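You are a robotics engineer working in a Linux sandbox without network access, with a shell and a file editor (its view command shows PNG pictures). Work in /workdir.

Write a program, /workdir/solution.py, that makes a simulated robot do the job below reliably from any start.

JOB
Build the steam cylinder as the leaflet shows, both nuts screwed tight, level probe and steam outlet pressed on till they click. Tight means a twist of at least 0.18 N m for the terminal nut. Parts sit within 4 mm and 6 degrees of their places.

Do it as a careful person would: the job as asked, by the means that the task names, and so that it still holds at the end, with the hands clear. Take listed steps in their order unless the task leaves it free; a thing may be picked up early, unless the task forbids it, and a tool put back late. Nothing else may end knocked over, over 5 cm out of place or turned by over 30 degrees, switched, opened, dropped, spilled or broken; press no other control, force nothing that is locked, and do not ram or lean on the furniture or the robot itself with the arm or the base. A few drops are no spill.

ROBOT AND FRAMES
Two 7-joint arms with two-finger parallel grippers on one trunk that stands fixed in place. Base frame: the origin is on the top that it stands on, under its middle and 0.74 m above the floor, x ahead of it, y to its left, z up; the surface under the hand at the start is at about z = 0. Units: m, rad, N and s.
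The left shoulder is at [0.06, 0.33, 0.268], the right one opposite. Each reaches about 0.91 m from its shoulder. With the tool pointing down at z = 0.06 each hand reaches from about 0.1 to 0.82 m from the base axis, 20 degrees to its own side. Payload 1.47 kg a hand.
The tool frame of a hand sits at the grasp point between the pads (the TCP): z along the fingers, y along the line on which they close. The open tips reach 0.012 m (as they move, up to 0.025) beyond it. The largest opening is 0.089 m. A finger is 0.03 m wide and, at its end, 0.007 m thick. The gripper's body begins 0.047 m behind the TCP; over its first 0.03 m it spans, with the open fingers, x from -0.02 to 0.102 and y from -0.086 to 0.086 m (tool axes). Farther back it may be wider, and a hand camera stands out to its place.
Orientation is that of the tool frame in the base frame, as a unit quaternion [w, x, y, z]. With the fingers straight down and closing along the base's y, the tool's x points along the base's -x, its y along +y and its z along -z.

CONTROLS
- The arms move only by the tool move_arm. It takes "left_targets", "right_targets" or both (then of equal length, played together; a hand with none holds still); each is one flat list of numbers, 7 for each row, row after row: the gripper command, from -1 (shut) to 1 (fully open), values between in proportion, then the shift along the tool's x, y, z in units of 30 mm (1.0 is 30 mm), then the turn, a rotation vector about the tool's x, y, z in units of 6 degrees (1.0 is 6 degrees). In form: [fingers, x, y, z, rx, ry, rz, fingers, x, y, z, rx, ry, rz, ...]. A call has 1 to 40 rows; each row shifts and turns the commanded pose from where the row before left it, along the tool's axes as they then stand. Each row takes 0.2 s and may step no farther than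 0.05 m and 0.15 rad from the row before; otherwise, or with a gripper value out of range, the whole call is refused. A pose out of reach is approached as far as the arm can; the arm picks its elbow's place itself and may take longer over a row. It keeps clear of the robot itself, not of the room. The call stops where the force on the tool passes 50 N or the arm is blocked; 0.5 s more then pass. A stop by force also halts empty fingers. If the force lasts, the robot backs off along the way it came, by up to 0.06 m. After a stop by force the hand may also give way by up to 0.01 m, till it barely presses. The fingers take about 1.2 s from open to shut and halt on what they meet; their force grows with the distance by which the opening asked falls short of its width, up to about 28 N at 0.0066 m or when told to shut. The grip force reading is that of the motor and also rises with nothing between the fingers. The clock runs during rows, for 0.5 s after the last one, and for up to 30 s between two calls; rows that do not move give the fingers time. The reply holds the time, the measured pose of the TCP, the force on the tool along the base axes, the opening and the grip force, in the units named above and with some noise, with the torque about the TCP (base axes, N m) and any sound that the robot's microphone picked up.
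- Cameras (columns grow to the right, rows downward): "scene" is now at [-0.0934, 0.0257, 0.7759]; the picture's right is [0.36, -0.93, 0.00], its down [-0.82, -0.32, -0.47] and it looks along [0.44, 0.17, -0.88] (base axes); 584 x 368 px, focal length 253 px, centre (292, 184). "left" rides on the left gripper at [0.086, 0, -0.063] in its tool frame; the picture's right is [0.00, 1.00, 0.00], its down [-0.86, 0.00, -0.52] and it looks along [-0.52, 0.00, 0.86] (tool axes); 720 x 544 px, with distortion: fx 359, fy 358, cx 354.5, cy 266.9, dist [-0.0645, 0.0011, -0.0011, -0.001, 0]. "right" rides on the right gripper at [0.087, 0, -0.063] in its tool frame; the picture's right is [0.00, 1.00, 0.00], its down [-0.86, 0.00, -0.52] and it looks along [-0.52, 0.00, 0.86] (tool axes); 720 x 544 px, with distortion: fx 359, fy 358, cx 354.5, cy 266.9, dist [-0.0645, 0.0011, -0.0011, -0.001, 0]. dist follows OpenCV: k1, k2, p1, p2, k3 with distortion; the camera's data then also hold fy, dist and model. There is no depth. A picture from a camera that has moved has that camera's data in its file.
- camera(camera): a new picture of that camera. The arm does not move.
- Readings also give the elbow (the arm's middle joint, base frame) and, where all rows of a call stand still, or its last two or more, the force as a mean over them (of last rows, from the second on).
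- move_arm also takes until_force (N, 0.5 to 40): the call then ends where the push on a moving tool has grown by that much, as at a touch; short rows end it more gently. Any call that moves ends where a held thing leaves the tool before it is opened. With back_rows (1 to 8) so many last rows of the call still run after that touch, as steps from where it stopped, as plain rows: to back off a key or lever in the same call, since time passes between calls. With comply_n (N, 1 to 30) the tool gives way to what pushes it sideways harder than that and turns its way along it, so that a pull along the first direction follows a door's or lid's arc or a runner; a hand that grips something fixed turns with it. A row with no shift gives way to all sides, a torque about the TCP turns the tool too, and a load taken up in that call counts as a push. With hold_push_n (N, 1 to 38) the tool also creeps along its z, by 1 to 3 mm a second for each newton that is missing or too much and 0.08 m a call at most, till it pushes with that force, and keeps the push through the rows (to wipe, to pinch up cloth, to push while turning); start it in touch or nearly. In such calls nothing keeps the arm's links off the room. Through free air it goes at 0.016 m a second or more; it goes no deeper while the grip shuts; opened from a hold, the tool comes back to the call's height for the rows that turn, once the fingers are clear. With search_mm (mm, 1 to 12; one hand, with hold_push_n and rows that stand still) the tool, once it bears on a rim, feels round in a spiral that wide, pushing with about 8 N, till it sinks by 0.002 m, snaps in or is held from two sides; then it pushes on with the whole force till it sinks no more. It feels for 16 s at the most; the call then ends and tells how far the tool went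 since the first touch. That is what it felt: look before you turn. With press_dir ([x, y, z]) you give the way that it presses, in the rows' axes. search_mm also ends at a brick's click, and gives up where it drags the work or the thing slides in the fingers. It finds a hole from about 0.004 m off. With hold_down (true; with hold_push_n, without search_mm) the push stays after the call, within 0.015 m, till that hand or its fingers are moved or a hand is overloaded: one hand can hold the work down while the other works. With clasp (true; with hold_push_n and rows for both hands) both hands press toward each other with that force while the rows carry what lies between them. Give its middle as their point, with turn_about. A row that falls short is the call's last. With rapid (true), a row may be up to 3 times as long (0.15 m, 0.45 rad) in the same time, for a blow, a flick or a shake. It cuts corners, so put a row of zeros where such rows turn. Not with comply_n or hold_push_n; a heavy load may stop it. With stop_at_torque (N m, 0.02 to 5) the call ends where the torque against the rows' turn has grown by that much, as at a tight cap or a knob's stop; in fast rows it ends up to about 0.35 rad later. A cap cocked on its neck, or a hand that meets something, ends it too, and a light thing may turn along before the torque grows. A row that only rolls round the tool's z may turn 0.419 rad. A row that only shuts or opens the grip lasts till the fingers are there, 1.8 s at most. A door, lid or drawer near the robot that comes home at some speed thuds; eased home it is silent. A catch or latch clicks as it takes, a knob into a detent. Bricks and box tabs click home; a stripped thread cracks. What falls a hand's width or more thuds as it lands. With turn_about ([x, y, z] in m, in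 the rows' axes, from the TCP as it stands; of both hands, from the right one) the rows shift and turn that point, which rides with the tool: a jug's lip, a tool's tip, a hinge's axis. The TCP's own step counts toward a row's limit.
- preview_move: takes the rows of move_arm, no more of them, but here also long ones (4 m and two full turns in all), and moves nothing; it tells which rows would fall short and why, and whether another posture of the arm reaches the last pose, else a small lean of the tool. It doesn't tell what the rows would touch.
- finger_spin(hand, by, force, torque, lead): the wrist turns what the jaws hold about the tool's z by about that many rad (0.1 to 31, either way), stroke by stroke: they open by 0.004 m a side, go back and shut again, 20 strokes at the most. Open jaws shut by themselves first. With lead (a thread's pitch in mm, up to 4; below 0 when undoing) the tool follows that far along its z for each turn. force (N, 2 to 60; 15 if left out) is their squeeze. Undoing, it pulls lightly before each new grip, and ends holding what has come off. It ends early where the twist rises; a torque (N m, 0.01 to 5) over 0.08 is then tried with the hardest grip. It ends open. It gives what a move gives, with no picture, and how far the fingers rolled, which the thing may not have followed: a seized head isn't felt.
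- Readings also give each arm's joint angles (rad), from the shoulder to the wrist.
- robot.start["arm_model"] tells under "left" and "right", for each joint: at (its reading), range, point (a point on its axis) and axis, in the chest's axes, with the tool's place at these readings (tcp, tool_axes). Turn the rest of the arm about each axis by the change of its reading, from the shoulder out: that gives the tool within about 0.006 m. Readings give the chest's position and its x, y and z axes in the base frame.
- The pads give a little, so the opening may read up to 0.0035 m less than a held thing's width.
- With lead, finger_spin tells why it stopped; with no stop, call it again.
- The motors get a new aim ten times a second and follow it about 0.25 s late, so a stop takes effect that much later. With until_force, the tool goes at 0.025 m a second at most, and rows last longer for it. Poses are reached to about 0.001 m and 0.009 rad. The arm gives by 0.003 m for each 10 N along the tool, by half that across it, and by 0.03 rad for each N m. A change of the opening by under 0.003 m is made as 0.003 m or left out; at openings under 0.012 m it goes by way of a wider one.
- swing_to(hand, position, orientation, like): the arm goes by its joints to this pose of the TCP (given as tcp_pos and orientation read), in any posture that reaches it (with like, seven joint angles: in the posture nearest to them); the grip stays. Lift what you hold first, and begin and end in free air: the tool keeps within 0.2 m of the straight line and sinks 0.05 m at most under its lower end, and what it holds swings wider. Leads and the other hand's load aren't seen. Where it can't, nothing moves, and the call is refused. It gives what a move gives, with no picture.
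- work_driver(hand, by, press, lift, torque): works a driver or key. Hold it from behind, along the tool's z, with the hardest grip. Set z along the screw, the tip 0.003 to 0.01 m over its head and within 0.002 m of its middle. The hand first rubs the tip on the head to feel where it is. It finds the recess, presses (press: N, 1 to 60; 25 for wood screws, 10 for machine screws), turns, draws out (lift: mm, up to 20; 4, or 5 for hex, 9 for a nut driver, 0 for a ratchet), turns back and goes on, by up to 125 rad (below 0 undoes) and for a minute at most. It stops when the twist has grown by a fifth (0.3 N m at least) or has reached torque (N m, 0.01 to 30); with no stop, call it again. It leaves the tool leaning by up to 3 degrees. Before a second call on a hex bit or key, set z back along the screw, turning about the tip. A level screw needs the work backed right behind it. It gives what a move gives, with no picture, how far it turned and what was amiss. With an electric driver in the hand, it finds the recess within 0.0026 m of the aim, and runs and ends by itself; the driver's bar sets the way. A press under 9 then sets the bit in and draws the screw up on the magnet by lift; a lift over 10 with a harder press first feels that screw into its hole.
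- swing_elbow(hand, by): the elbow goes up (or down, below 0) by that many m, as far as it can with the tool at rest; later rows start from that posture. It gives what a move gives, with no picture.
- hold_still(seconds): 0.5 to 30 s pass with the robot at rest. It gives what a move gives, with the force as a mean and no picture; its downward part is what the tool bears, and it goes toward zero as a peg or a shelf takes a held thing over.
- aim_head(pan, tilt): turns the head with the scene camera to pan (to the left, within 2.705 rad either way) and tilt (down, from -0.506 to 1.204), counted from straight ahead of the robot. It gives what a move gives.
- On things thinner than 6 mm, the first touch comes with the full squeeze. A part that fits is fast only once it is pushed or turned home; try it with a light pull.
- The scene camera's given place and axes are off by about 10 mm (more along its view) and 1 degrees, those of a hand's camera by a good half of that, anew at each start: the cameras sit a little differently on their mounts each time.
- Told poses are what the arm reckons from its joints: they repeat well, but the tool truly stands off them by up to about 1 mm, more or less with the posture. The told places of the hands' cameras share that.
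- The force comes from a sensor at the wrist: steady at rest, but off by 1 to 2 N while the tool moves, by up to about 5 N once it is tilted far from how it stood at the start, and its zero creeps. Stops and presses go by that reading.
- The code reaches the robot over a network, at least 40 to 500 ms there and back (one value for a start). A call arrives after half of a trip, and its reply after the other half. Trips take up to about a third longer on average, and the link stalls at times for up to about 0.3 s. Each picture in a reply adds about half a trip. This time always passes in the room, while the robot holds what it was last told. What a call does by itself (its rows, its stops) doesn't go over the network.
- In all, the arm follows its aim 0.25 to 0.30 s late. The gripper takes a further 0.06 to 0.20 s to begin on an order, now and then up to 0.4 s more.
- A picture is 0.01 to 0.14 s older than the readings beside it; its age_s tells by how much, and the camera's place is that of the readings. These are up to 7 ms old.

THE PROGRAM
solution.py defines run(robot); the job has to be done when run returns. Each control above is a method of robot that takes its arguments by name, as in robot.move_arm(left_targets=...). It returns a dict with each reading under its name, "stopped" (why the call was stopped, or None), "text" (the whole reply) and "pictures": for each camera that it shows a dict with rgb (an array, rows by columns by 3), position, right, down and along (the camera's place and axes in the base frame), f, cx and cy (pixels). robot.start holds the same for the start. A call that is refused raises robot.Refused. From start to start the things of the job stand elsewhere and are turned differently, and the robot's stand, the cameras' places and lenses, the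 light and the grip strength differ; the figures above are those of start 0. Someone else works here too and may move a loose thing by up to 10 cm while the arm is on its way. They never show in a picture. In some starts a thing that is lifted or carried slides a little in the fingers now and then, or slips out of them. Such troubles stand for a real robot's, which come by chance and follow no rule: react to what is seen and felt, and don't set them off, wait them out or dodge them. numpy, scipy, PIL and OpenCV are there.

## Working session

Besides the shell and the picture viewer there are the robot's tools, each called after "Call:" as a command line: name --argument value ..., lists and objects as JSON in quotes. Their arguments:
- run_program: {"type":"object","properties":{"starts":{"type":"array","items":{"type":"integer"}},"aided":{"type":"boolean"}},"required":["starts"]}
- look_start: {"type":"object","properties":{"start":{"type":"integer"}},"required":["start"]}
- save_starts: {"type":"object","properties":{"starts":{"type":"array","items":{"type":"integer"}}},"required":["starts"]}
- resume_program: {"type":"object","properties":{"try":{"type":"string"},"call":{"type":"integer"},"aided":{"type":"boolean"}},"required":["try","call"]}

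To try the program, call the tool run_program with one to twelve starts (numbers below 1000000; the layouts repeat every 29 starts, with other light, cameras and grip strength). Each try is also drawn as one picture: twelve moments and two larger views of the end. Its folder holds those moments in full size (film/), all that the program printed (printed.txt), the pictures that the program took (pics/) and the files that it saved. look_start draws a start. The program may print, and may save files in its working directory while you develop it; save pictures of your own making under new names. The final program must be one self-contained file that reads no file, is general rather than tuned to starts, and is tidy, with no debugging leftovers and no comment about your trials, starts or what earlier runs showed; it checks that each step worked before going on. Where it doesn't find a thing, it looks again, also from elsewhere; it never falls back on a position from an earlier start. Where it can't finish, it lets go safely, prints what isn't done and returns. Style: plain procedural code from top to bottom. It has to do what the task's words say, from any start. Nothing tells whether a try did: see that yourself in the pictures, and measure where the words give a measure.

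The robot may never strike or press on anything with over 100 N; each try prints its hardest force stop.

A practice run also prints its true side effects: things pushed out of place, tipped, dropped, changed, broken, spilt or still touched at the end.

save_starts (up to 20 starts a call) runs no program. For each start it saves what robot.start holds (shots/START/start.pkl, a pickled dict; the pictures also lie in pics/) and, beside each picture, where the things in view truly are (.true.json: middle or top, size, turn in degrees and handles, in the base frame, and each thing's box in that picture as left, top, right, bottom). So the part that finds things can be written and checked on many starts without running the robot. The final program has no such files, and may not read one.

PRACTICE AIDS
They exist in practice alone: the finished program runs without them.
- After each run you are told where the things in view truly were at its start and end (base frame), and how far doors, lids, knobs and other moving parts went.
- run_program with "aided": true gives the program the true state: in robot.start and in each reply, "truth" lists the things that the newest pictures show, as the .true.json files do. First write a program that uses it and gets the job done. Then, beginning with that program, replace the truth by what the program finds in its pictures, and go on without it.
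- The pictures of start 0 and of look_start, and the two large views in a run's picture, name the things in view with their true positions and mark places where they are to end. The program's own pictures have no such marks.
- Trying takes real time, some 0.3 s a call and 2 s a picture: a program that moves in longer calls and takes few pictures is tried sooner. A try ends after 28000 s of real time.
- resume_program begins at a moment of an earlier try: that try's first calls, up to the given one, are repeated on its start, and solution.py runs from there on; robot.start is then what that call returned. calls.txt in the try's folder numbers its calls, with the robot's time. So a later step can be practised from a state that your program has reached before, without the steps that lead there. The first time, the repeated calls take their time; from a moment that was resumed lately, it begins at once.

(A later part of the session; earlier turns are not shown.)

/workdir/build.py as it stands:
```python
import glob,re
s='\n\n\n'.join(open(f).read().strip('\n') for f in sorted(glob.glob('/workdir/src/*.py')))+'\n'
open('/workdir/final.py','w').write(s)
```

Call:
run_program --starts '[1068,1069,1070,1071,1072,1073,1074,1075,1076,1077,1078,1079]' --aided true

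```text
start 1068: the program ran to its end; ended at 1350 s after 714 calls; force stops 0; side effects: none; picture: runs/041_start1068/film.png
truly, at the start (base frame, m): tall strainer middle [0.479, -0.172, 0.066], turned 28.0 degrees; electrode middle [0.43, 0.018, 0.092], turned -90.0 degrees; electrode middle [0.43, -0.047, 0.092], turned -90.0 degrees; spacer bar middle [0.225, 0.18, 0.027], turned -90.0 degrees; rim gasket middle [0.27, 0.37, 0.025], turned -90.0 degrees; cylinder lid middle [0.44, 0.37, 0.024], turned -90.0 degrees; sealing washer middle [0.32, 0.02, 0.024], turned -90.0 degrees; sealing washer middle [0.32, -0.04, 0.024], turned -90.0 degrees; terminal nut middle [0.224, -0.148, 0.019], turned -169.0 degrees; terminal nut middle [0.229, -0.059, 0.019], turned -166.0 degrees; level probe middle [0.276, -0.097, 0.02], turned -43.0 degrees; steam outlet middle [0.262, -0.216, 0.027], turned -61.0 degrees; cylinder shell middle [0.355, 0.18, 0.081], turned -90.0 degrees; blue work t-shirt middle [0.358, -0.358, 0.048], its own corners (two of the hem, then the upper outer ends) [[0.349, -0.265, 0.009], [0.377, -0.368, 0.006], [0.228, -0.277, 0.016], [0.417, -0.289, 0.005]], the middle of its top edge [0.326, -0.467, 0.009], 12% lying open; cylinder kit board middle [0.355, 0.18, 0.024], turned -90.0 degrees; white laundry tote middle [0.335, -0.366, 0.038], turned -180.0 degrees
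truly, at the end (base frame, m): electrode middle [0.355, 0.13, 0.104], turned -91.0 degrees; electrode middle [0.355, 0.23, 0.104], turned -91.0 degrees; rim gasket middle [0.356, 0.18, 0.14], turned -126.0 degrees; cylinder lid middle [0.355, 0.18, 0.154], turned -90.0 degrees; sealing washer middle [0.355, 0.13, 0.164], turned -70.0 degrees; sealing washer middle [0.355, 0.23, 0.164], turned -71.0 degrees; terminal nut middle [0.355, 0.23, 0.174], turned -117.0 degrees; terminal nut middle [0.355, 0.13, 0.174], turned -149.0 degrees; level probe middle [0.307, 0.18, 0.151], turned 90.0 degrees; steam outlet middle [0.355, 0.18, 0.173], turned -95.0 degrees; blue work t-shirt middle [0.358, -0.358, 0.048], its own corners (two of the hem, then the upper outer ends) [[0.349, -0.265, 0.009], [0.377, -0.368, 0.006], [0.228, -0.277, 0.016], [0.417, -0.289, 0.005]], the middle of its top edge [0.326, -0.467, 0.009], 12% lying open; white laundry tote middle [0.335, -0.366, 0.038], turned -180.0 degrees; red lead middle [0.381, 0.651, 0.003]; yellow lead middle [0.381, 0.698, 0.003]; green lead middle [0.381, 0.745, 0.003]; blue lead middle [0.381, 0.791, 0.003]
The steam cylinder is built.

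start 1069: the program ran to its end; ended at 1594 s after 879 calls; force stops 0; side effects: none; picture: runs/041_start1069/film.png
truly, at the start (base frame, m): tall strainer middle [0.473, -0.093, 0.066], turned -70.0 degrees; electrode middle [0.43, 0.018, 0.092], turned -90.0 degrees; electrode middle [0.43, -0.047, 0.092], turned -90.0 degrees; spacer bar middle [0.225, 0.18, 0.027], turned -90.0 degrees; rim gasket middle [0.27, 0.37, 0.025], turned -90.0 degrees; cylinder lid middle [0.449, 0.392, 0.024], turned -179.0 degrees; sealing washer middle [0.32, 0.02, 0.024], turned -90.0 degrees; sealing washer middle [0.32, -0.04, 0.024], turned -90.0 degrees; terminal nut middle [0.176, -0.115, 0.013], turned 94.0 degrees; terminal nut middle [0.249, -0.09, 0.019], turned -73.0 degrees; level probe middle [0.211, -0.032, 0.02], turned 0.0 degrees; steam outlet middle [0.26, 0.051, 0.027], turned -124.0 degrees; cylinder shell middle [0.355, 0.18, 0.081], turned -90.0 degrees; cylinder kit board middle [0.355, 0.18, 0.024], turned -90.0 degrees; blue work t-shirt middle [0.358, -0.358, 0.048], its own corners (two of the hem, then the upper outer ends) [[0.349, -0.265, 0.009], [0.377, -0.369, 0.006], [0.228, -0.278, 0.016], [0.417, -0.289, 0.005]], the middle of its top edge [0.325, -0.467, 0.009], 12% lying open; white laundry tote middle [0.335, -0.366, 0.038], turned -180.0 degrees
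truly, at the end (base frame, m): electrode middle [0.356, 0.131, 0.104], turned -90.0 degrees; electrode middle [0.355, 0.23, 0.104], turned -90.0 degrees; cylinder lid middle [0.355, 0.18, 0.154], turned -89.0 degrees; sealing washer middle [0.355, 0.23, 0.164], turned -65.0 degrees; sealing washer middle [0.356, 0.13, 0.164], turned -86.0 degrees; terminal nut middle [0.356, 0.131, 0.174], turned -117.0 degrees; terminal nut middle [0.355, 0.23, 0.174], turned -31.0 degrees; level probe middle [0.307, 0.179, 0.151], turned 118.0 degrees; steam outlet middle [0.355, 0.18, 0.173], turned -130.0 degrees; blue work t-shirt middle [0.358, -0.358, 0.048], its own corners (two of the hem, then the upper outer ends) [[0.349, -0.265, 0.009], [0.377, -0.369, 0.006], [0.228, -0.278, 0.016], [0.417, -0.289, 0.005]], the middle of its top edge [0.325, -0.467, 0.009], 12% lying open; white laundry tote middle [0.335, -0.366, 0.038], turned -180.0 degrees; red lead middle [0.381, 0.65, 0.003]; yellow lead middle [0.381, 0.698, 0.003]; green lead middle [0.381, 0.744, 0.003]; blue lead middle [0.381, 0.791, 0.003]; cylinder leaflet middle [0.637, 0.395, 0.133], turned -90.0 degrees
Setback: the left hand was stopped: stopped (left hand): the held thing left the tool; the commanded pose is now the measured one
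Setback: the left hand was stopped: stopped in row 4 (left hand): the held thing left the tool; the commanded pose is now the measured one
The steam cylinder is built.

start 1070: the program ran to its end; ended at 1491 s after 723 calls; force stops 0; side effects: none; picture: runs/041_start1070/film.png
truly, at the start (base frame, m): tall strainer middle [0.421, -0.095, 0.066], turned 83.0 degrees; electrode middle [0.43, 0.018, 0.092], turned -90.0 degrees; electrode middle [0.43, -0.047, 0.092], turned -90.0 degrees; spacer bar middle [0.225, 0.18, 0.027], turned -90.0 degrees; rim gasket middle [0.27, 0.37, 0.025], turned -90.0 degrees; cylinder lid middle [0.447, 0.354, 0.024], turned -87.0 degrees; sealing washer middle [0.32, 0.02, 0.024], turned -90.0 degrees; sealing washer middle [0.32, -0.04, 0.024], turned -90.0 degrees; terminal nut middle [0.191, -0.058, 0.019], turned 138.0 degrees; terminal nut middle [0.31, -0.166, 0.019], turned 54.0 degrees; level probe middle [0.214, 0.064, 0.02], turned 35.0 degrees; steam outlet middle [0.26, -0.037, 0.027], turned -73.0 degrees; cylinder shell middle [0.355, 0.18, 0.081], turned -90.0 degrees; blue work t-shirt middle [0.358, -0.358, 0.048], its own corners (two of the hem, then the upper outer ends) [[0.349, -0.265, 0.009], [0.377, -0.368, 0.006], [0.228, -0.277, 0.016], [0.417, -0.289, 0.005]], the middle of its top edge [0.326, -0.467, 0.009], 12% lying open; cylinder kit board middle [0.355, 0.18, 0.024], turned -90.0 degrees; white laundry tote middle [0.335, -0.366, 0.038], turned -180.0 degrees
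truly, at the end (base frame, m): electrode middle [0.355, 0.231, 0.104], turned -90.0 degrees; electrode middle [0.355, 0.131, 0.104], turned -90.0 degrees; cylinder lid middle [0.355, 0.18, 0.154], turned -89.0 degrees; sealing washer middle [0.355, 0.23, 0.164], turned -66.0 degrees; sealing washer middle [0.355, 0.13, 0.164], turned -71.0 degrees; terminal nut middle [0.355, 0.131, 0.174], turned -173.0 degrees; terminal nut middle [0.355, 0.231, 0.174], turned 92.0 degrees; level probe middle [0.307, 0.18, 0.151], turned 10.0 degrees; steam outlet middle [0.355, 0.18, 0.173], turned -82.0 degrees; blue work t-shirt middle [0.358, -0.358, 0.048], its own corners (two of the hem, then the upper outer ends) [[0.349, -0.265, 0.009], [0.377, -0.368, 0.006], [0.228, -0.277, 0.016], [0.417, -0.289, 0.005]], the middle of its top edge [0.326, -0.467, 0.009], 12% lying open; white laundry tote middle [0.335, -0.366, 0.038], turned -180.0 degrees; red lead middle [0.381, 0.651, 0.003]; yellow lead middle [0.381, 0.698, 0.003]; green lead middle [0.381, 0.745, 0.003]; blue lead middle [0.381, 0.791, 0.003]; cylinder leaflet middle [0.637, 0.395, 0.133], turned -90.0 degrees
The steam cylinder is built.

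start 1071: the program ran to its end; ended at 1355 s after 748 calls; force stops 0; side effects: none; picture: runs/041_start1071/film.png
truly, at the start (base frame, m): tall strainer middle [0.51, 0.058, 0.066], turned 158.0 degrees; electrode middle [0.43, 0.018, 0.092], turned -90.0 degrees; electrode middle [0.43, -0.047, 0.092], turned -90.0 degrees; spacer bar middle [0.225, 0.18, 0.027], turned -90.0 degrees; rim gasket middle [0.27, 0.37, 0.025], turned -90.0 degrees; cylinder lid middle [0.44, 0.37, 0.024], turned -90.0 degrees; sealing washer middle [0.32, 0.02, 0.024], turned -90.0 degrees; sealing washer middle [0.32, -0.04, 0.024], turned -90.0 degrees; terminal nut middle [0.227, -0.082, 0.019], turned -60.0 degrees; terminal nut middle [0.339, -0.176, 0.019], turned -55.0 degrees; level probe middle [0.163, -0.133, 0.008], turned 173.0 degrees; steam outlet middle [0.126, 0.051, 0.015], turned -13.0 degrees; cylinder shell middle [0.355, 0.18, 0.081], turned -90.0 degrees; cylinder kit board middle [0.355, 0.18, 0.024], turned -90.0 degrees; cylinder leaflet middle [0.637, 0.395, 0.133], turned -90.0 degrees; blue work t-shirt middle [0.358, -0.358, 0.048], its own corners (two of the hem, then the upper outer ends) [[0.349, -0.265, 0.009], [0.377, -0.368, 0.006], [0.228, -0.277, 0.016], [0.417, -0.289, 0.005]], the middle of its top edge [0.326, -0.467, 0.009], 12% lying open
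truly, at the end (base frame, m): electrode middle [0.355, 0.23, 0.104], turned -91.0 degrees; electrode middle [0.355, 0.13, 0.104], turned -91.0 degrees; rim gasket middle [0.356, 0.179, 0.14], turned -136.0 degrees; cylinder lid middle [0.355, 0.18, 0.154], turned -90.0 degrees; sealing washer middle [0.355, 0.23, 0.164], turned -32.0 degrees; sealing washer middle [0.355, 0.13, 0.164], turned -71.0 degrees; terminal nut middle [0.355, 0.13, 0.174], turned -28.0 degrees; terminal nut middle [0.355, 0.23, 0.174], turned -28.0 degrees; level probe middle [0.307, 0.18, 0.15], turned 126.0 degrees; steam outlet middle [0.355, 0.18, 0.173], turned 84.0 degrees; blue work t-shirt middle [0.358, -0.358, 0.048], its own corners (two of the hem, then the upper outer ends) [[0.349, -0.265, 0.009], [0.377, -0.368, 0.006], [0.228, -0.277, 0.016], [0.417, -0.289, 0.005]], the middle of its top edge [0.326, -0.467, 0.009], 12% lying open; white laundry tote middle [0.335, -0.366, 0.038], turned -180.0 degrees; red lead middle [0.381, 0.651, 0.003]; yellow lead middle [0.381, 0.698, 0.003]; green lead middle [0.381, 0.745, 0.003]; blue lead middle [0.381, 0.791, 0.003]
The steam cylinder is built.

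start 1072: the program ran to its end; ended at 1812 s after 880 calls; force stops 0; side effects: none; picture: runs/041_start1072/film.png
truly, at the start (base frame, m): tall strainer middle [0.495, -0.104, 0.066], turned 37.0 degrees; electrode middle [0.43, 0.018, 0.092], turned -90.0 degrees; electrode middle [0.43, -0.047, 0.092], turned -90.0 degrees; spacer bar middle [0.225, 0.18, 0.027], turned -90.0 degrees; rim gasket middle [0.27, 0.37, 0.025], turned -90.0 degrees; cylinder lid middle [0.44, 0.37, 0.024], turned -90.0 degrees; sealing washer middle [0.32, 0.02, 0.024], turned -90.0 degrees; sealing washer middle [0.32, -0.04, 0.024], turned -90.0 degrees; terminal nut middle [0.256, -0.016, 0.019], turned 21.0 degrees; terminal nut middle [0.176, -0.15, 0.013], turned 89.0 degrees; level probe middle [0.261, -0.124, 0.02], turned 26.0 degrees; steam outlet middle [0.274, -0.206, 0.027], turned 4.0 degrees; cylinder shell middle [0.355, 0.18, 0.081], turned -90.0 degrees; cylinder kit board middle [0.355, 0.18, 0.024], turned -90.0 degrees; cylinder leaflet middle [0.645, 0.448, 0.133], turned -91.0 degrees; blue work t-shirt middle [0.358, -0.358, 0.048], its own corners (two of the hem, then the upper outer ends) [[0.349, -0.265, 0.009], [0.377, -0.368, 0.006], [0.228, -0.277, 0.016], [0.417, -0.289, 0.005]], the middle of its top edge [0.326, -0.467, 0.009], 12% lying open
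truly, at the end (base frame, m): electrode middle [0.355, 0.13, 0.104], turned -91.0 degrees; electrode middle [0.355, 0.23, 0.104], turned -91.0 degrees; cylinder lid middle [0.356, 0.18, 0.154], turned -90.0 degrees; sealing washer middle [0.356, 0.23, 0.164], turned -54.0 degrees; sealing washer middle [0.355, 0.13, 0.164], turned -81.0 degrees; terminal nut middle [0.355, 0.23, 0.174], turned 62.0 degrees; terminal nut middle [0.355, 0.13, 0.174], turned 97.0 degrees; level probe middle [0.308, 0.179, 0.15], turned 10.0 degrees; steam outlet middle [0.356, 0.18, 0.173], turned -112.0 degrees; blue work t-shirt middle [0.358, -0.358, 0.048], its own corners (two of the hem, then the upper outer ends) [[0.349, -0.265, 0.009], [0.377, -0.368, 0.006], [0.228, -0.277, 0.016], [0.417, -0.289, 0.005]], the middle of its top edge [0.326, -0.467, 0.009], 12% lying open; white laundry tote middle [0.335, -0.366, 0.038], turned -180.0 degrees; red lead middle [0.381, 0.651, 0.003]; yellow lead middle [0.381, 0.698, 0.003]; green lead middle [0.381, 0.745, 0.003]; blue lead middle [0.381, 0.791, 0.003]; cylinder leaflet middle [0.645, 0.448, 0.133], turned -91.0 degrees
Setback: the nut has slipped
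Setback: the left hand was stopped: stopped (left hand): the held thing left the tool; the commanded pose is now the measured one
The steam cylinder is built.

start 1073: the program ran to its end; ended at 1335 s after 744 calls; force stops 0; side effects: none; picture: runs/041_start1073/film.png
truly, at the start (base frame, m): tall strainer middle [0.457, -0.158, 0.066], turned 125.0 degrees; electrode middle [0.43, 0.018, 0.092], turned -90.0 degrees; electrode middle [0.43, -0.047, 0.092], turned -90.0 degrees; spacer bar middle [0.225, 0.18, 0.027], turned -90.0 degrees; rim gasket middle [0.27, 0.37, 0.025], turned -90.0 degrees; cylinder lid middle [0.44, 0.37, 0.024], turned -90.0 degrees; sealing washer middle [0.32, 0.02, 0.024], turned -90.0 degrees; sealing washer middle [0.32, -0.04, 0.024], turned -90.0 degrees; terminal nut middle [0.197, 0.081, 0.019], turned -178.0 degrees; terminal nut middle [0.278, -0.028, 0.019], turned -131.0 degrees; level probe middle [0.197, -0.082, 0.02], turned 41.0 degrees; steam outlet middle [0.209, -0.143, 0.027], turned 124.0 degrees; cylinder shell middle [0.355, 0.18, 0.081], turned -90.0 degrees; cylinder kit board middle [0.355, 0.18, 0.024], turned -90.0 degrees; blue work t-shirt middle [0.358, -0.358, 0.048], its own corners (two of the hem, then the upper outer ends) [[0.349, -0.265, 0.009], [0.377, -0.368, 0.006], [0.228, -0.277, 0.016], [0.417, -0.289, 0.005]], the middle of its top edge [0.326, -0.467, 0.009], 12% lying open; white laundry tote middle [0.335, -0.366, 0.038], turned -180.0 degrees
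truly, at the end (base frame, m): electrode middle [0.355, 0.13, 0.104], turned -91.0 degrees; electrode middle [0.355, 0.23, 0.104], turned -91.0 degrees; rim gasket middle [0.356, 0.18, 0.14], turned -129.0 degrees; cylinder lid middle [0.355, 0.18, 0.154], turned -90.0 degrees; sealing washer middle [0.355, 0.13, 0.164], turned -65.0 degrees; sealing washer middle [0.355, 0.23, 0.164], turned -98.0 degrees; terminal nut middle [0.355, 0.13, 0.174], turned 168.0 degrees; terminal nut middle [0.355, 0.23, 0.174], turned -89.0 degrees; level probe middle [0.307, 0.18, 0.151], turned 33.0 degrees; steam outlet middle [0.355, 0.18, 0.173], turned -101.0 degrees; blue work t-shirt middle [0.358, -0.358, 0.048], its own corners (two of the hem, then the upper outer ends) [[0.349, -0.265, 0.009], [0.377, -0.368, 0.006], [0.228, -0.277, 0.016], [0.417, -0.289, 0.005]], the middle of its top edge [0.326, -0.467, 0.009], 12% lying open; white laundry tote middle [0.335, -0.366, 0.038], turned -180.0 degrees; red lead middle [0.381, 0.651, 0.003]; yellow lead middle [0.381, 0.698, 0.003]; green lead middle [0.381, 0.745, 0.003]; blue lead middle [0.381, 0.791, 0.003]
The steam cylinder is built.

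start 1074: the program ran to its end; ended at 1526 s after 849 calls; force stops 0; side effects: none; picture: runs/041_start1074/film.png
truly, at the start (base frame, m): tall strainer middle [0.459, 0.012, 0.066], turned 2.0 degrees; electrode middle [0.43, -0.032, 0.092], turned -90.0 degrees; electrode middle [0.43, -0.097, 0.092], turned -90.0 degrees; spacer bar middle [0.225, 0.13, 0.027], turned -90.0 degrees; rim gasket middle [0.27, 0.32, 0.025], turned -90.0 degrees; cylinder lid middle [0.44, 0.32, 0.024], turned -90.0 degrees; sealing washer middle [0.32, -0.03, 0.024], turned -90.0 degrees; sealing washer middle [0.32, -0.09, 0.024], turned -90.0 degrees; terminal nut middle [0.286, -0.208, 0.019], turned -99.0 degrees; terminal nut middle [0.174, 0.098, 0.013], turned 75.0 degrees; level probe middle [0.291, -0.264, 0.02], turned 64.0 degrees; steam outlet middle [0.195, -0.13, 0.027], turned -143.0 degrees; cylinder shell middle [0.355, 0.13, 0.081], turned -90.0 degrees; cylinder kit board middle [0.355, 0.13, 0.024], turned -90.0 degrees; cylinder leaflet middle [0.637, 0.345, 0.133], turned -90.0 degrees; blue work t-shirt middle [0.358, -0.408, 0.048], its own corners (two of the hem, then the upper outer ends) [[0.349, -0.315, 0.009], [0.377, -0.418, 0.006], [0.228, -0.327, 0.016], [0.417, -0.339, 0.005]], the middle of its top edge [0.326, -0.517, 0.009], 12% lying open
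truly, at the end (base frame, m): electrode middle [0.355, 0.08, 0.104], turned -91.0 degrees; electrode middle [0.355, 0.18, 0.104], turned -91.0 degrees; cylinder lid middle [0.355, 0.13, 0.154], turned -90.0 degrees; sealing washer middle [0.355, 0.08, 0.164], turned -74.0 degrees; sealing washer middle [0.355, 0.18, 0.164], turned -73.0 degrees; terminal nut middle [0.355, 0.18, 0.174], turned -66.0 degrees; terminal nut middle [0.355, 0.08, 0.174], turned 36.0 degrees; level probe middle [0.307, 0.129, 0.15], turned 56.0 degrees; steam outlet middle [0.355, 0.13, 0.173], turned -81.0 degrees; blue work t-shirt middle [0.358, -0.408, 0.048], its own corners (two of the hem, then the upper outer ends) [[0.349, -0.315, 0.009], [0.377, -0.418, 0.006], [0.228, -0.327, 0.016], [0.417, -0.339, 0.005]], the middle of its top edge [0.326, -0.517, 0.009], 12% lying open; white laundry tote middle [0.335, -0.416, 0.038], turned -180.0 degrees; red lead middle [0.381, 0.601, 0.003]; yellow lead middle [0.381, 0.648, 0.003]; green lead middle [0.381, 0.695, 0.003]; blue lead middle [0.381, 0.741, 0.003]
The steam cylinder is built.

start 1075: the program ran to its end; ended at 1442 s after 787 calls; force stops 0; side effects: none; picture: runs/041_start1075/film.png
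truly, at the start (base frame, m): tall strainer middle [0.397, -0.123, 0.066], turned -64.0 degrees; electrode middle [0.43, 0.018, 0.092], turned -90.0 degrees; electrode middle [0.43, -0.047, 0.092], turned -90.0 degrees; spacer bar middle [0.225, 0.18, 0.027], turned -90.0 degrees; rim gasket middle [0.27, 0.37, 0.025], turned -90.0 degrees; cylinder lid middle [0.44, 0.37, 0.024], turned -90.0 degrees; sealing washer middle [0.32, 0.02, 0.024], turned -90.0 degrees; sealing washer middle [0.32, -0.04, 0.024], turned -90.0 degrees; terminal nut middle [0.217, -0.179, 0.019], turned -109.0 degrees; terminal nut middle [0.187, 0.075, 0.019], turned -145.0 degrees; level probe middle [0.201, -0.062, 0.02], turned -39.0 degrees; steam outlet middle [0.224, -0.014, 0.027], turned -84.0 degrees; cylinder shell middle [0.355, 0.18, 0.081], turned -90.0 degrees; cylinder kit board middle [0.355, 0.18, 0.024], turned -90.0 degrees; cylinder leaflet middle [0.641, 0.384, 0.133], turned -89.0 degrees; blue work t-shirt middle [0.358, -0.358, 0.048], its own corners (two of the hem, then the upper outer ends) [[0.349, -0.265, 0.009], [0.377, -0.368, 0.006], [0.228, -0.277, 0.016], [0.417, -0.289, 0.005]], the middle of its top edge [0.326, -0.467, 0.009], 12% lying open
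truly, at the end (base frame, m): electrode middle [0.355, 0.13, 0.104], turned -91.0 degrees; electrode middle [0.355, 0.23, 0.104], turned -90.0 degrees; rim gasket middle [0.356, 0.178, 0.14], turned -120.0 degrees; cylinder lid middle [0.355, 0.179, 0.154], turned -89.0 degrees; sealing washer middle [0.355, 0.229, 0.164], turned -49.0 degrees; sealing washer middle [0.356, 0.129, 0.164], turned -82.0 degrees; terminal nut middle [0.355, 0.13, 0.174], turned -79.0 degrees; terminal nut middle [0.355, 0.23, 0.174], turned -146.0 degrees; level probe middle [0.307, 0.179, 0.15], turned -11.0 degrees; steam outlet middle [0.355, 0.179, 0.173], turned -97.0 degrees; blue work t-shirt middle [0.358, -0.358, 0.048], its own corners (two of the hem, then the upper outer ends) [[0.349, -0.265, 0.009], [0.377, -0.368, 0.006], [0.228, -0.277, 0.016], [0.417, -0.289, 0.005]], the middle of its top edge [0.326, -0.467, 0.009], 12% lying open; white laundry tote middle [0.335, -0.366, 0.038], turned -180.0 degrees; red lead middle [0.381, 0.651, 0.003]; yellow lead middle [0.381, 0.698, 0.003]; green lead middle [0.381, 0.745, 0.003]; blue lead middle [0.381, 0.791, 0.003]
Setback: the fingers missed the nut
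The steam cylinder is built.

start 1076: the program ran to its end; ended at 1537 s after 878 calls; force stops 0; side effects: none; picture: runs/041_start1076/film.png
truly, at the start (base frame, m): tall strainer middle [0.47, -0.087, 0.066], turned 16.0 degrees; electrode middle [0.43, 0.018, 0.092], turned -90.0 degrees; electrode middle [0.43, -0.047, 0.092], turned -90.0 degrees; spacer bar middle [0.225, 0.18, 0.027], turned -90.0 degrees; rim gasket middle [0.27, 0.37, 0.025], turned -90.0 degrees; cylinder lid middle [0.44, 0.37, 0.024], turned -90.0 degrees; sealing washer middle [0.32, 0.02, 0.024], turned -90.0 degrees; sealing washer middle [0.32, -0.04, 0.024], turned -90.0 degrees; terminal nut middle [0.273, 0.05, 0.019], turned -9.0 degrees; terminal nut middle [0.227, -0.167, 0.019], turned -71.0 degrees; level probe middle [0.171, -0.126, 0.008], turned -161.0 degrees; steam outlet middle [0.206, 0.072, 0.027], turned -106.0 degrees; cylinder shell middle [0.355, 0.18, 0.081], turned -90.0 degrees; cylinder kit board middle [0.355, 0.18, 0.024], turned -90.0 degrees; blue work t-shirt middle [0.358, -0.358, 0.048], its own corners (two of the hem, then the upper outer ends) [[0.349, -0.265, 0.009], [0.377, -0.368, 0.006], [0.228, -0.277, 0.016], [0.417, -0.289, 0.005]], the middle of its top edge [0.326, -0.467, 0.009], 12% lying open; cylinder leaflet middle [0.645, 0.363, 0.133], turned -89.0 degrees
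truly, at the end (base frame, m): electrode middle [0.356, 0.13, 0.104], turned -90.0 degrees; electrode middle [0.356, 0.231, 0.104], turned -90.0 degrees; cylinder lid middle [0.356, 0.181, 0.154], turned -89.0 degrees; sealing washer middle [0.356, 0.131, 0.164], turned -75.0 degrees; terminal nut middle [0.356, 0.13, 0.174], turned 4.0 degrees; terminal nut middle [0.356, 0.231, 0.174], turned -12.0 degrees; level probe middle [0.308, 0.18, 0.151], turned -64.0 degrees; steam outlet middle [0.356, 0.181, 0.173], turned -103.0 degrees; blue work t-shirt middle [0.358, -0.358, 0.048], its own corners (two of the hem, then the upper outer ends) [[0.349, -0.265, 0.009], [0.377, -0.368, 0.006], [0.228, -0.277, 0.016], [0.417, -0.289, 0.005]], the middle of its top edge [0.326, -0.467, 0.009], 12% lying open; white laundry tote middle [0.335, -0.366, 0.038], turned -180.0 degrees; red lead middle [0.381, 0.651, 0.003]; yellow lead middle [0.381, 0.698, 0.003]; green lead middle [0.381, 0.745, 0.003]; blue lead middle [0.381, 0.791, 0.003]
Setback: the left hand was stopped: stopped in row 5 (left hand): the held thing left the tool; the commanded pose is now the measured one
Setback: the left hand was stopped: stopped in row 7 (left hand): the held thing left the tool; the commanded pose is now the measured one
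Setback: the left hand was stopped: stopped in row 8 (left hand): the held thing left the tool; the commanded pose is now the measured one
The steam cylinder is built.

start 1077: the program ran to its end; ended at 1729 s after 958 calls; force stops 0; side effects: none; picture: runs/041_start1077/film.png
truly, at the start (base frame, m): tall strainer middle [0.5, -0.022, 0.066], turned -155.0 degrees; electrode middle [0.43, 0.068, 0.092], turned -90.0 degrees; electrode middle [0.43, 0.003, 0.092], turned -90.0 degrees; spacer bar middle [0.225, 0.23, 0.027], turned -90.0 degrees; rim gasket middle [0.27, 0.42, 0.025], turned -90.0 degrees; cylinder lid middle [0.44, 0.42, 0.024], turned -90.0 degrees; sealing washer middle [0.32, 0.07, 0.024], turned -90.0 degrees; sealing washer middle [0.32, 0.01, 0.024], turned -90.0 degrees; terminal nut middle [0.212, 0.108, 0.019], turned -131.0 degrees; terminal nut middle [0.157, 0.004, 0.007], turned -44.0 degrees; level probe middle [0.295, -0.097, 0.02], turned 86.0 degrees; steam outlet middle [0.198, -0.057, 0.027], turned 62.0 degrees; cylinder shell middle [0.355, 0.23, 0.081], turned -90.0 degrees; cylinder kit board middle [0.355, 0.23, 0.024], turned -90.0 degrees; blue work t-shirt middle [0.358, -0.308, 0.048], its own corners (two of the hem, then the upper outer ends) [[0.349, -0.215, 0.009], [0.377, -0.319, 0.006], [0.228, -0.228, 0.016], [0.417, -0.239, 0.005]], the middle of its top edge [0.325, -0.417, 0.009], 12% lying open; cylinder leaflet middle [0.644, 0.403, 0.133], turned -89.0 degrees
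truly, at the end (base frame, m): electrode middle [0.356, 0.18, 0.104], turned -90.0 degrees; electrode middle [0.354, 0.28, 0.104], turned -90.0 degrees; cylinder lid middle [0.356, 0.23, 0.154], turned -89.0 degrees; sealing washer middle [0.355, 0.28, 0.164], turned -21.0 degrees; terminal nut middle [0.356, 0.18, 0.174], turned -126.0 degrees; terminal nut middle [0.354, 0.28, 0.174], turned 13.0 degrees; level probe middle [0.308, 0.229, 0.15], turned -9.0 degrees; steam outlet middle [0.356, 0.23, 0.173], turned -113.0 degrees; blue work t-shirt middle [0.358, -0.308, 0.048], its own corners (two of the hem, then the upper outer ends) [[0.349, -0.215, 0.009], [0.377, -0.319, 0.006], [0.228, -0.228, 0.016], [0.417, -0.239, 0.005]], the middle of its top edge [0.325, -0.417, 0.009], 12% lying open; red plug middle [0.224, 0.688, 0.007], turned -90.0 degrees; red plug middle [0.224, 0.712, 0.007], turned -90.0 degrees; red lead middle [0.381, 0.7, 0.003]; white laundry tote middle [0.335, -0.316, 0.038], turned -180.0 degrees; yellow plug middle [0.224, 0.735, 0.007], turned -90.0 degrees; yellow lead middle [0.381, 0.748, 0.003]; yellow plug middle [0.224, 0.759, 0.007], turned -90.0 degrees
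Setback: the gasket has slipped
Setback: the gasket has slipped
Setback: the nut is no longer where it was
The steam cylinder is built.

start 1078: the program ran to its end; ended at 1325 s after 734 calls; force stops 0; side effects: none; picture: runs/041_start1078/film.png
truly, at the start (base frame, m): tall strainer middle [0.362, -0.268, 0.066], turned 14.0 degrees; electrode middle [0.43, -0.032, 0.092], turned -90.0 degrees; electrode middle [0.43, -0.097, 0.092], turned -90.0 degrees; spacer bar middle [0.225, 0.13, 0.027], turned -90.0 degrees; rim gasket middle [0.27, 0.32, 0.025], turned -90.0 degrees; cylinder lid middle [0.44, 0.32, 0.024], turned -90.0 degrees; sealing washer middle [0.32, -0.03, 0.024], turned -90.0 degrees; sealing washer middle [0.32, -0.09, 0.024], turned -90.0 degrees; terminal nut middle [0.244, 0.027, 0.019], turned 41.0 degrees; terminal nut middle [0.21, -0.072, 0.019], turned -89.0 degrees; level probe middle [0.31, -0.229, 0.02], turned -35.0 degrees; steam outlet middle [0.179, -0.141, 0.022], turned 63.0 degrees; cylinder shell middle [0.355, 0.13, 0.081], turned -90.0 degrees; blue work t-shirt middle [0.358, -0.408, 0.048], its own corners (two of the hem, then the upper outer ends) [[0.349, -0.315, 0.009], [0.377, -0.418, 0.006], [0.228, -0.327, 0.016], [0.417, -0.339, 0.005]], the middle of its top edge [0.326, -0.517, 0.009], 12% lying open; white laundry tote middle [0.335, -0.416, 0.038], turned -180.0 degrees; cylinder kit board middle [0.355, 0.13, 0.024], turned -90.0 degrees
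truly, at the end (base frame, m): electrode middle [0.356, 0.08, 0.104], turned -91.0 degrees; electrode middle [0.355, 0.18, 0.104], turned -90.0 degrees; cylinder lid middle [0.356, 0.13, 0.154], turned -89.0 degrees; sealing washer middle [0.357, 0.08, 0.164], turned -73.0 degrees; sealing washer middle [0.355, 0.18, 0.164], turned -67.0 degrees; terminal nut middle [0.355, 0.18, 0.174], turned 3.0 degrees; terminal nut middle [0.356, 0.08, 0.174], turned -49.0 degrees; level probe middle [0.308, 0.129, 0.151], turned 32.0 degrees; steam outlet middle [0.356, 0.13, 0.173], turned -90.0 degrees; blue work t-shirt middle [0.358, -0.408, 0.048], its own corners (two of the hem, then the upper outer ends) [[0.349, -0.315, 0.009], [0.377, -0.418, 0.006], [0.228, -0.327, 0.016], [0.417, -0.339, 0.005]], the middle of its top edge [0.326, -0.517, 0.009], 12% lying open; white laundry tote middle [0.335, -0.416, 0.038], turned -180.0 degrees; red lead middle [0.381, 0.601, 0.003]; yellow lead middle [0.381, 0.648, 0.003]; green lead middle [0.381, 0.695, 0.003]; blue lead middle [0.381, 0.741, 0.003]
The steam cylinder is built.

start 1079: the program ran to its end; ended at 1332 s after 743 calls; force stops 0; side effects: none; picture: runs/041_start1079/film.png
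truly, at the start (base frame, m): tall strainer middle [0.497, -0.056, 0.066], turned 8.0 degrees; electrode middle [0.43, 0.018, 0.092], turned -90.0 degrees; electrode middle [0.43, -0.047, 0.092], turned -90.0 degrees; spacer bar middle [0.225, 0.18, 0.027], turned -90.0 degrees; rim gasket middle [0.27, 0.37, 0.025], turned -90.0 degrees; cylinder lid middle [0.44, 0.37, 0.024], turned -90.0 degrees; sealing washer middle [0.32, 0.02, 0.024], turned -90.0 degrees; sealing washer middle [0.32, -0.04, 0.024], turned -90.0 degrees; terminal nut middle [0.34, -0.17, 0.019], turned 167.0 degrees; terminal nut middle [0.26, -0.117, 0.019], turned 177.0 degrees; level probe middle [0.216, -0.168, 0.02], turned -8.0 degrees; steam outlet middle [0.273, -0.2, 0.027], turned 177.0 degrees; cylinder shell middle [0.355, 0.18, 0.081], turned -90.0 degrees; cylinder kit board middle [0.355, 0.18, 0.024], turned -90.0 degrees; blue work t-shirt middle [0.358, -0.358, 0.048], its own corners (two of the hem, then the upper outer ends) [[0.349, -0.265, 0.009], [0.377, -0.369, 0.006], [0.228, -0.278, 0.016], [0.417, -0.289, 0.005]], the middle of its top edge [0.325, -0.467, 0.009], 12% lying open; white laundry tote middle [0.335, -0.366, 0.038], turned -180.0 degrees
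truly, at the end (base frame, m): electrode middle [0.355, 0.23, 0.104], turned -90.0 degrees; electrode middle [0.354, 0.13, 0.104], turned -91.0 degrees; rim gasket middle [0.356, 0.18, 0.14], turned -126.0 degrees; cylinder lid middle [0.355, 0.18, 0.154], turned -90.0 degrees; sealing washer middle [0.355, 0.13, 0.164], turned -70.0 degrees; terminal nut middle [0.355, 0.23, 0.174], turned -173.0 degrees; terminal nut middle [0.354, 0.13, 0.174], turned -166.0 degrees; level probe middle [0.307, 0.18, 0.151], turned 93.0 degrees; steam outlet middle [0.355, 0.18, 0.173], turned -95.0 degrees; blue work t-shirt middle [0.358, -0.358, 0.048], its own corners (two of the hem, then the upper outer ends) [[0.349, -0.265, 0.009], [0.377, -0.369, 0.006], [0.228, -0.278, 0.016], [0.417, -0.289, 0.005]], the middle of its top edge [0.325, -0.467, 0.009], 12% lying open; white laundry tote middle [0.335, -0.366, 0.038], turned -180.0 degrees; red lead middle [0.381, 0.65, 0.003]; yellow lead middle [0.381, 0.698, 0.003]; green lead middle [0.381, 0.744, 0.003]; blue lead middle [0.381, 0.791, 0.003]; cylinder leaflet middle [0.638, 0.382, 0.133], turned -90.0 degrees
The steam cylinder is built.
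```

```bash
cd /workdir; for s in 1072 1075 1077; do echo "== $s"; grep -n -B7 -A9 "PRINT Setback" runs/041_start$s/log.txt | cut -c1-230; done | head -150
```

```text
== 1072
105- 984.8   51 #358   seated v76,77 0.49 dz 1.4 nut [354.4, 230.0, 175.4] t2.2 h1 ERR [-0.6, 0.0, 1.4] true t0 y63
106- 984.8   51 #358 STEP 9 nut
107- 998.5   52 #363   identify v78,79 0.44 nut [174.9, -150.8, 13.0] t90.0 h180 ERR [-1.1, -0.8, 0.0] true t90 y89
108- 998.5   56 #363   grasp left y-180 l15 [170.3, -150.8, 34.0] w 0.0256 open 0.0396 pad [8.0, 0.0, 19.8]
109-1009.9   56 #366   follow v80 0.37 d [-0.5, 0.9, 0.0] nut [174.4, -150.0, 12.8] t90.0 h180 ERR [-1.6, 0.0, -0.2] true t90 y89
110-1015.9   56 #368   lay down at [230.9, -97.5, 24.8] t90
111-1017.5   56 #369   DROP nut 1.6 s after pick at [169.8, -149.9, 34.0] now [168.9, -149.7, 54.8] move_arm False
112:1017.5   56 #369 PRINT Setback: the nut has slipped
113-1017.5   56 #369 STEP 9 nut
114-1033.7   57 #378   review v81,82 [354.5, 180.3, 0.4] 0.6  [[0.355, 0.18, 0.081]]
115-1033.7   57 #378   seated v81,82 0.07 None
116-1053.8   66 #388   lead 0 v83,84,85,86 0.25 nut [270.6, -141.9, 18.9] t180.0 h180 ERR [94.6, 7.1, 5.9] true t90 y90
117-1053.8   66 #388   lead 1 v83,84,85,86 0.21 nut [171.7, -148.3, 12.9] t155.5 h-146 ERR [-4.3, 0.7, -0.1] true t90 y90
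118-1078.6   71 #394   identify v87,88 0.46 nut [175.7, -149.5, 12.5] t92.3 h-179 ERR [-0.3, -0.5, -0.5] true t90 y90
119-1078.6   71 #394 stock 3 of 3 o[273, -199] t101 p[268, -139] t90 n[174, -150] t92
120-1094.2   72 #398   identify v89,90 0.42 nut [175.4, -149.8, 12.4] t90.0 h-179 ERR [-0.6, -0.8, -0.6] true t90 y90
121-1094.2   76 #398   grasp left y-179 l15 [170.8, -149.9, 34.0] w 0.0256 open 0.0396 pad [8.0, 0.0, 19.8]
--
125-1136.4   77 #415   identify v93,94 0.43 nut [228.4, -90.4, 24.1] t90.0 h99 ERR [-0.6, -0.4, -0.9] true t90 y8
126-1136.4   78 #415   grasp left y-261 l-68 [225.7, -73.2, 39.6] w 0.0256 open 0.0396 pad [-8.0, 0.0, 19.8]
127-1151.7   78 #421   follow v95 0.40 d [0.5, 0.3, 0.0] nut [229.0, -90.0, 24.8] t90.0 h99 ERR [-0.0, -0.0, -0.2] true t90 y8
128-1157.3   78 #423   lay down at [229.2, -18.6, 12.0] t0
129-1163.3   79 #425   NOSWING left [236.7, -31.5, 288.6] y-240 l22
130-1163.3   79 #425   NOSWING left [231.5, -52.2, 288.6] y-240 l22
131-1169.6   79 #427   DROP nut 12.3 s after pick at [226.3, -72.8, 39.6] now [236.2, -31.5, 287.7] swing_to True
132:1169.6   79 #427 PRINT Setback: the left hand was stopped: stopped (left hand): the held thing left the tool; the commanded pose is now the measured one
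133-1169.6   79 #427 STEP 9 nut
134-1182.2   79 #435   review v96,97 [354.6, 180.4, 0.5] 0.5  [[0.355, 0.18, 0.081]]
135-1182.2   79 #435   seated v96,97 0.08 None
136-1224.0   89 #450   identify v102,103 0.49 nut [278.5, -48.8, 19.4] t0.0 h0 ERR [-0.5, 0.2, 0.4] true t0 y68
137-1224.0   89 #450 stock 3 of 3 o[274, -199] t101 p[268, -138] t90 n[278, -49] t0
138-1233.4   90 #454   identify v104,105 0.51 nut [278.5, -48.7, 19.5] t0.0 h0 ERR [-0.5, 0.3, 0.5] true t0 y68
139-1233.4   90 #454   grasp left y-247 l0 [278.5, -48.7, 40.8] w 0.0256 open 0.0396 pad [0.0, 0.0, 19.8]
140-1239.5   90 #457   follow v106 0.49 d [-0.1, 0.6, -0.0] nut [278.4, -48.1, 19.0] t0.0 h0 ERR [-0.6, 0.9, 0.0] true t0 y68
141-1255.7   90 #465   grip v107 0.4 d [-0.0, -0.1, -2.8] [-0.0, 0.0, -0.0] w 0.0251 nut [355.5, 129.8, 215.1] t0.2 h144 ERR [0.5, -0.2, 2.1] true t0 y99 PRIOR  [-0.3, 0.3, -0.1] 
== 1075
99-     816.1   44 #337 finge l  p [353.8, 230.2, 192.6] y20 l0 q [61, -38, -39, 149, -25, 65, -119] F [0.1, -0.3, 0.2] w 0.0393 fingers rolled: 7.453 | strokes: 4 | stopped: the twist at the wrist rose to the torque asked for
100- 830.9   45 #345   review v74,75 [354.3, 180.1, 0.4] 1.5  [[0.355, 0.18, 0.081]]
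101- 830.9   45 #345   seated v74,75 0.50 dz 1.5 nut [353.7, 230.0, 175.5] t1.7 h1 ERR [-0.3, 0.0, 1.5] true t0 y-145
102- 830.9   45 #345 STEP 9 nut
103- 844.4   46 #352   identify v76,77 0.52 nut [217.3, -177.7, 19.5] t0.0 h-0 ERR [0.3, 1.3, 0.5] true t0 y-109
104- 844.4   46 #352   grasp left y-257 l0 [217.3, -177.7, 40.8] w 0.0256 open 0.0396 pad [0.0, 0.0, 19.8]
105- 860.4   46 #359   follow v78 0.53 d [-0.5, 0.2, -0.0] nut [216.8, -177.5, 19.0] t0.0 h-0 ERR [-0.2, 1.5, 0.0] true t0 y-109
106: 866.9   46 #362 PRINT Setback: the fingers missed the nut
107- 866.9   46 #362 STEP 9 nut
108- 879.5   47 #369   review v79,80 [354.4, 180.5, 0.5] 1.5  [[0.355, 0.18, 0.081]]
109- 879.5   47 #369   seated v79,80 0.07 None
110- 912.8   54 #383   identify v85,86 0.58 nut [275.0, -177.9, 19.2] t0.0 h0 ERR [-0.0, 1.1, 0.2] true t0 y-109
111- 912.8   54 #383 stock 3 of 3 o[231, -12] t101 p[211, -47] t90 n[275, -178] t0
112- 920.7   55 #387   identify v87,88 0.55 nut [275.0, -178.0, 19.1] t0.0 h0 ERR [0.0, 1.0, 0.1] true t0 y-109
113- 920.7   55 #387   grasp right y-148 l0 [275.0, -178.0, 40.8] w 0.0256 open 0.0396 pad [0.0, 0.0, 19.8]
114- 926.1   55 #390   follow v89 0.50 d [-0.5, -0.0, 0.0] nut [274.5, -178.1, 19.0] t0.0 h0 ERR [-0.5, 0.9, 0.0] true t0 y-109
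115- 941.6   56 #398   grip v90 0.36 d [0.0, 0.4, -0.8] [-0.0, 0.0, 0.0] w 0.0256 nut [356.6, 130.1, 213.8] t0.3 h-118 ERR [0.6, 1.1, 0.8] true t0 y-79 PRIOR  [-0.2, 0.5, -0.4] 
== 1077
48- 409.9   42 #187   review v43,44 [354.9, 230.9, 0.1] -0.1 p[0.3, 0.5] c[0.1, 52.6] s[0.3, 53.1] c[-0.0, -48.6] s[0.0, -47.6] [[0.355, 0.23, 0.081]]
49- 409.9   42 #187   seated v43,44 0.69 dz 1.1 bar [355.4, 232.3, 118.0] t1.6 h0 ERR [-0.6, 1.3, 1.0] true t0 y90
50- 409.9   42 #187 STEP 4 gasket
51- 418.8   42 #192   identify v45,46 0.67 gasket [269.5, 420.9, 24.8] t0.1 h1 ERR [-0.5, 0.9, -0.2] true t0 y-90
52- 418.8   42 #192   grasp left y-96 l0 [340.5, 413.1, 48.3] w 0.008400000000000001 open 0.0224 pad [0.0, 0.0, 23.4]
53- 425.9   43 #195   follow v47 0.71 d [-0.3, -0.3, 0.0] gasket [269.2, 420.6, 24.7] t0.1 h1 ERR [-0.8, 0.6, -0.3] true t0 y-90
54- 433.2   43 #198   DROP gasket 2.1 s after pick at [340.2, 412.8, 48.3] now [340.7, 412.5, 77.8] move_arm False
55: 433.2   43 #198 PRINT Setback: the gasket has slipped
56- 433.2   43 #198 STEP 4 gasket
57- 445.7   43 #206   review v48,49 [354.8, 231.0, 0.2] -0.0 p[0.3, 0.7] c[-0.0, 52.7] s[0.5, 52.8] c[0.6, -47.9] s[0.0, -47.6] [[0.355, 0.23, 0.081]]
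58- 445.7   43 #206   seated v48,49 0.14 None
59- 476.3   47 #222   identify v54,55 0.67 gasket [269.2, 420.8, 24.5] t0.1 h0 ERR [-0.8, 0.8, -0.5] true t0 y-90
60- 476.3   54 #222 stock 8 of 8 l[440, 421] t0 g[269, 421] t0 o[194, -53] t101 p[279, -95] t90 w[321, 71] t0 w[321, 11] t0 n[158, 5] t0 n[212, 109] t0
61- 490.7   54 #226   identify v56,57 0.65 gasket [269.2, 420.7, 24.7] t0.1 h1 ERR [-0.8, 0.7, -0.3] true t0 y-90
62- 490.7   54 #226   grasp left y-103 l0 [338.7, 404.4, 48.3] w 0.008400000000000001 open 0.0224 pad [0.0, 0.0, 23.4]
63- 497.6   54 #229   follow v58 0.69 d [-0.4, -0.3, 0.0] gasket [268.9, 420.4, 24.7] t0.1 h1 ERR [-1.1, 0.4, -0.3] true t0 y-90
64- 504.6   55 #232   DROP gasket 1.7 s after pick at [338.3, 404.1, 48.3] now [339.1, 403.4, 77.0] move_arm False
65: 504.6   55 #232 PRINT Setback: the gasket has slipped
66- 504.6   55 #232 STEP 4 gasket
67- 517.4   55 #240   review v59,60 [355.0, 231.0, -0.0] -0.0 p[0.3, 0.5] c[-0.1, 52.6] s[0.7, 52.5] c[0.5, -47.9] s[0.2, -47.4] [[0.355, 0.23, 0.081]]
68- 517.4   55 #240   seated v59,60 0.13 None
69- 548.5   59 #255   identify v65,66 0.69 gasket [270.1, 419.3, 24.7] t0.1 h0 ERR [0.1, 1.3, -0.3] true t0 y-89
70- 548.5   65 #255 stock 8 of 8 l[440, 421] t0 g[270, 419] t0 o[193, -52] t101 p[279, -95] t90 w[321, 71] t0 w[321, 11] t0 n[212, 109] t0 n[158, 5] t0
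71- 562.2   65 #259   identify v67,68 0.69 gasket [269.9, 419.1, 24.5] t0.1 h0 ERR [-0.1, 1.1, -0.5] true t0 y-89
72- 562.2   65 #259   grasp left y-215 l0 [311.0, 477.4, 48.3] w 0.008400000000000001 open 0.0224 pad [0.0, 0.0, 23.6]
73- 566.2   66 #262   follow v69 0.65 d [-0.7, -0.0, 0.0] gasket [269.2, 419.0, 24.7] t0.1 h0 ERR [-0.8, 1.0, -0.3] true t0 y-89
74- 582.8   66 #270   grip v70 0.65 d [-0.0, -0.0, -1.1] [-0.1, 0.0, 1.2] w 0.0081 gasket [354.8, 232.4, 174.2] t0.1 h103 ERR [-1.2, 1.4, 0.2] true t0 y-130 PRIOR  [-1.0, 0.5, -0.9] 
--
136-    1124.1   97 #470 finge l  p [355.2, 280.5, 192.8] y28 l-0 q [51, -41, -38, 151, -26, 66, -120] F [0.2, -0.6, 0.2] w 0.0392 fingers rolled: 7.418 | strokes: 4 | stopped: the twist at the wrist rose to the torque asked for
137-1138.9   98 #478   review v110,111 [355.2, 230.8, 0.5] 1.6  [[0.355, 0.23, 0.081]]
138-1138.9   98 #478   seated v110,111 0.46 dz 2.5 nut [354.6, 280.1, 176.5] t2.2 h1 ERR [0.6, 0.1, 2.5] true t0 y13
139-1138.9   98 #478 STEP 9 nut
140-1150.8   98 #484   identify v112,113 0.53 nut [212.8, 109.6, 19.4] t0.0 h-0 ERR [0.8, 1.6, 0.4] true t0 y-131
141-1150.8   99 #484   grasp right y-111 l0 [212.8, 109.6, 40.8] w 0.0256 open 0.0396 pad [0.0, 0.0, 19.8]
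142-1159.9   99 #489   follow v114 0.01 d [5.0, -5.1, 0.0] nut [217.9, 104.5, 19.0] t0.0 h-0 ERR [-14.1, 93.5, 0.0] true t0 y-131
143:1159.9   99 #489 PRINT Setback: the nut is no longer where it was
144-1159.9   99 #489 STEP 9 nut
145-1172.2  100 #495   review v115,116 [355.3, 231.5, 0.4] 1.4  [[0.355, 0.23, 0.081]]
146-1172.2  100 #495   seated v115,116 0.08 None
147-1209.1  108 #510   identify v121,122 0.48 nut [233.0, 12.4, 19.3] t0.0 h-0 ERR [1.0, 1.4, 0.3] true t0 y-131
148-1209.1  108 #510 stock 3 of 3 o[194, -53] t101 p[279, -95] t90 n[233, 12] t0
149-1217.2  109 #514   identify v123,124 0.48 nut [232.8, 12.0, 18.9] t0.0 h-0 ERR [0.8, 1.0, -0.1] true t0 y-131
150-1217.2  109 #514   grasp right y-119 l0 [232.8, 12.0, 40.8] w 0.0256 open 0.0396 pad [0.0, 0.0, 19.8]
151-1222.7  109 #517   follow v125 0.41 d [0.3, -0.3, 0.0] nut [233.0, 11.8, 19.0] t0.0 h-0 ERR [1.0, 0.8, 0.0] true t0 y-131
152-1237.5  110 #525   grip v126 0.49 d [-0.0, 0.0, -0.8] [-0.0, 0.0, 0.0] w 0.0251 nut [356.5, 181.9, 213.5] t0.1 h-114 ERR [0.5, 0.9, 0.5] true t0 y-126 PRIOR  [0.4, 0.6, 0.1] 
```

```bash
cd /workdir; python3 build.py; wc -l final.py; python3 -m pyflakes final.py 2>&1 | head; awk 'length>130{print FILENAME": "FNR": "length}' final.py; grep -n "#" final.py | grep -v "^.*# -----" | cut -c1-200
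```

```text
1797 final.py
python3.13: No module named pyflakes
final.py: 188: 131
final.py: 384: 131
final.py: 806: 143
final.py: 887: 132
final.py: 894: 140
final.py: 905: 133
final.py: 975: 138
final.py: 1025: 132
final.py: 1030: 131
final.py: 1174: 134
final.py: 1178: 131
final.py: 1248: 136
final.py: 1425: 136
final.py: 1682: 134
final.py: 1735: 140
21:ROBOT = {}    # the robot, its arm model and its newest readings
22:AIM = {}      # commanded pose of each hand
23:OPENING = {}  # commanded opening of each hand
24:CLICKS = []   # when the microphone heard something snap home
364:ON_CYLINDER = 0.125  # a part with its middle above this lies on the cylinder
366:# Where the board's holders bear parts; these places are searched first.
370:# Solids in mm. The board and the shell count z from the table, each part from its own bottom.
395:PLATE_TOP = box(-1.1, 1.1, -30, 30, 86.3, 86.4)  # the upper edge of an electrode's plate
397:SYMMETRY = {"bar": 180, "electrode": 180, "lid": 360}  # the other parts are round
398:FLAT = ("bar", "gasket")                               # their two faces are alike
400:# Colours against the shell's white, as ranges of log(red / green), log(blue / green) and log(green).
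413:# Inner and outer radius of the patch of colour that a part makes from above.
416:SPANS = {"strainer": 0.03, "electrode": 0.065, "bar": 0.02}  # how far the part's middle can be from the patch's
418:# How a part can lie, as tilt and the step in which to try headings; then the tilts it takes across an edge.
432:# The leaflet's order: each part with the place of its bottom in the cylinder's frame, in mm, and its turn.
437:# How high above its place a part is let go.
440:# How high above its first guide a part is held for a last look, where it can slide far in the fingers.
443:# What a part has to find on its way down, from the top.
447:PINS = ("stud", "collar", "peg")  # these may lean
454:MOUNT = {hand: np.eye(4) for hand in HANDS}  # true camera pose in the frame of the told one
455:WHITE = {}                                   # the shell's colour as each camera sees it
613:SCENE = {name: shift(z=-2) for name in ("board", "shell", "leaflet")}  # their poses; far out of the way until they are found
614:BUILT = []   # solids of the cylinder as far as it is built
615:LOOSE = []   # the parts still to be fitted: {"kind", "pose"}
619:CERTAIN, SURE, PLAUSIBLE = 0.42, 0.3, 0.2                 # scores of a fit
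620:LEVEL, TIPPED = (3, 3, 0.7, 0.1, 0.1, 4), (3, 3, 2, 5, 5, 5)  # how far a fit may stray, in mm and degrees
671:    # Only its peg tells the strainer's ends apart.
926:MOST_SLOPE = 0.28  # of the line on which the fingers close
928:# The tilts in which a part is laid down to be gripped anew, the one nearest to its seat first; and where.
932:RAILS = (-0.085, 0.19, 0.022)  # the gasket's holder
933:MOST_DROP = {"washer": 0.02, "gasket": 0.014}  # how far above the board these may be let go, if the fingers stand out below them
935:# Round the board: table, wall and what stands beyond its two ends.
938:UNDER_RIM = [tube(81, 12, 133, hole=74)]  # this room cannot be reached from above
942:FAILED = []  # hand and pose of the grasps and placements that have just failed
1186:HELD = {}  # the grasp by which a hand holds a part
1311:CAMERA = (0.086, 0, -0.063)  # in the tool's frame
1313:OVERVIEWS = ((0.36, 0, -20), (0.28, 180, -10), (0.4, 90, -10))  # x, yaw and lean of the hand, one for each round
1463:    if is_hooked(part):  # up off the stud, then out from under the rim
1576:MOST_SETBACKS = 8  # in one step
1611:    # An electrode would turn in the fingers if it were dragged, so it is lifted between tries.
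```

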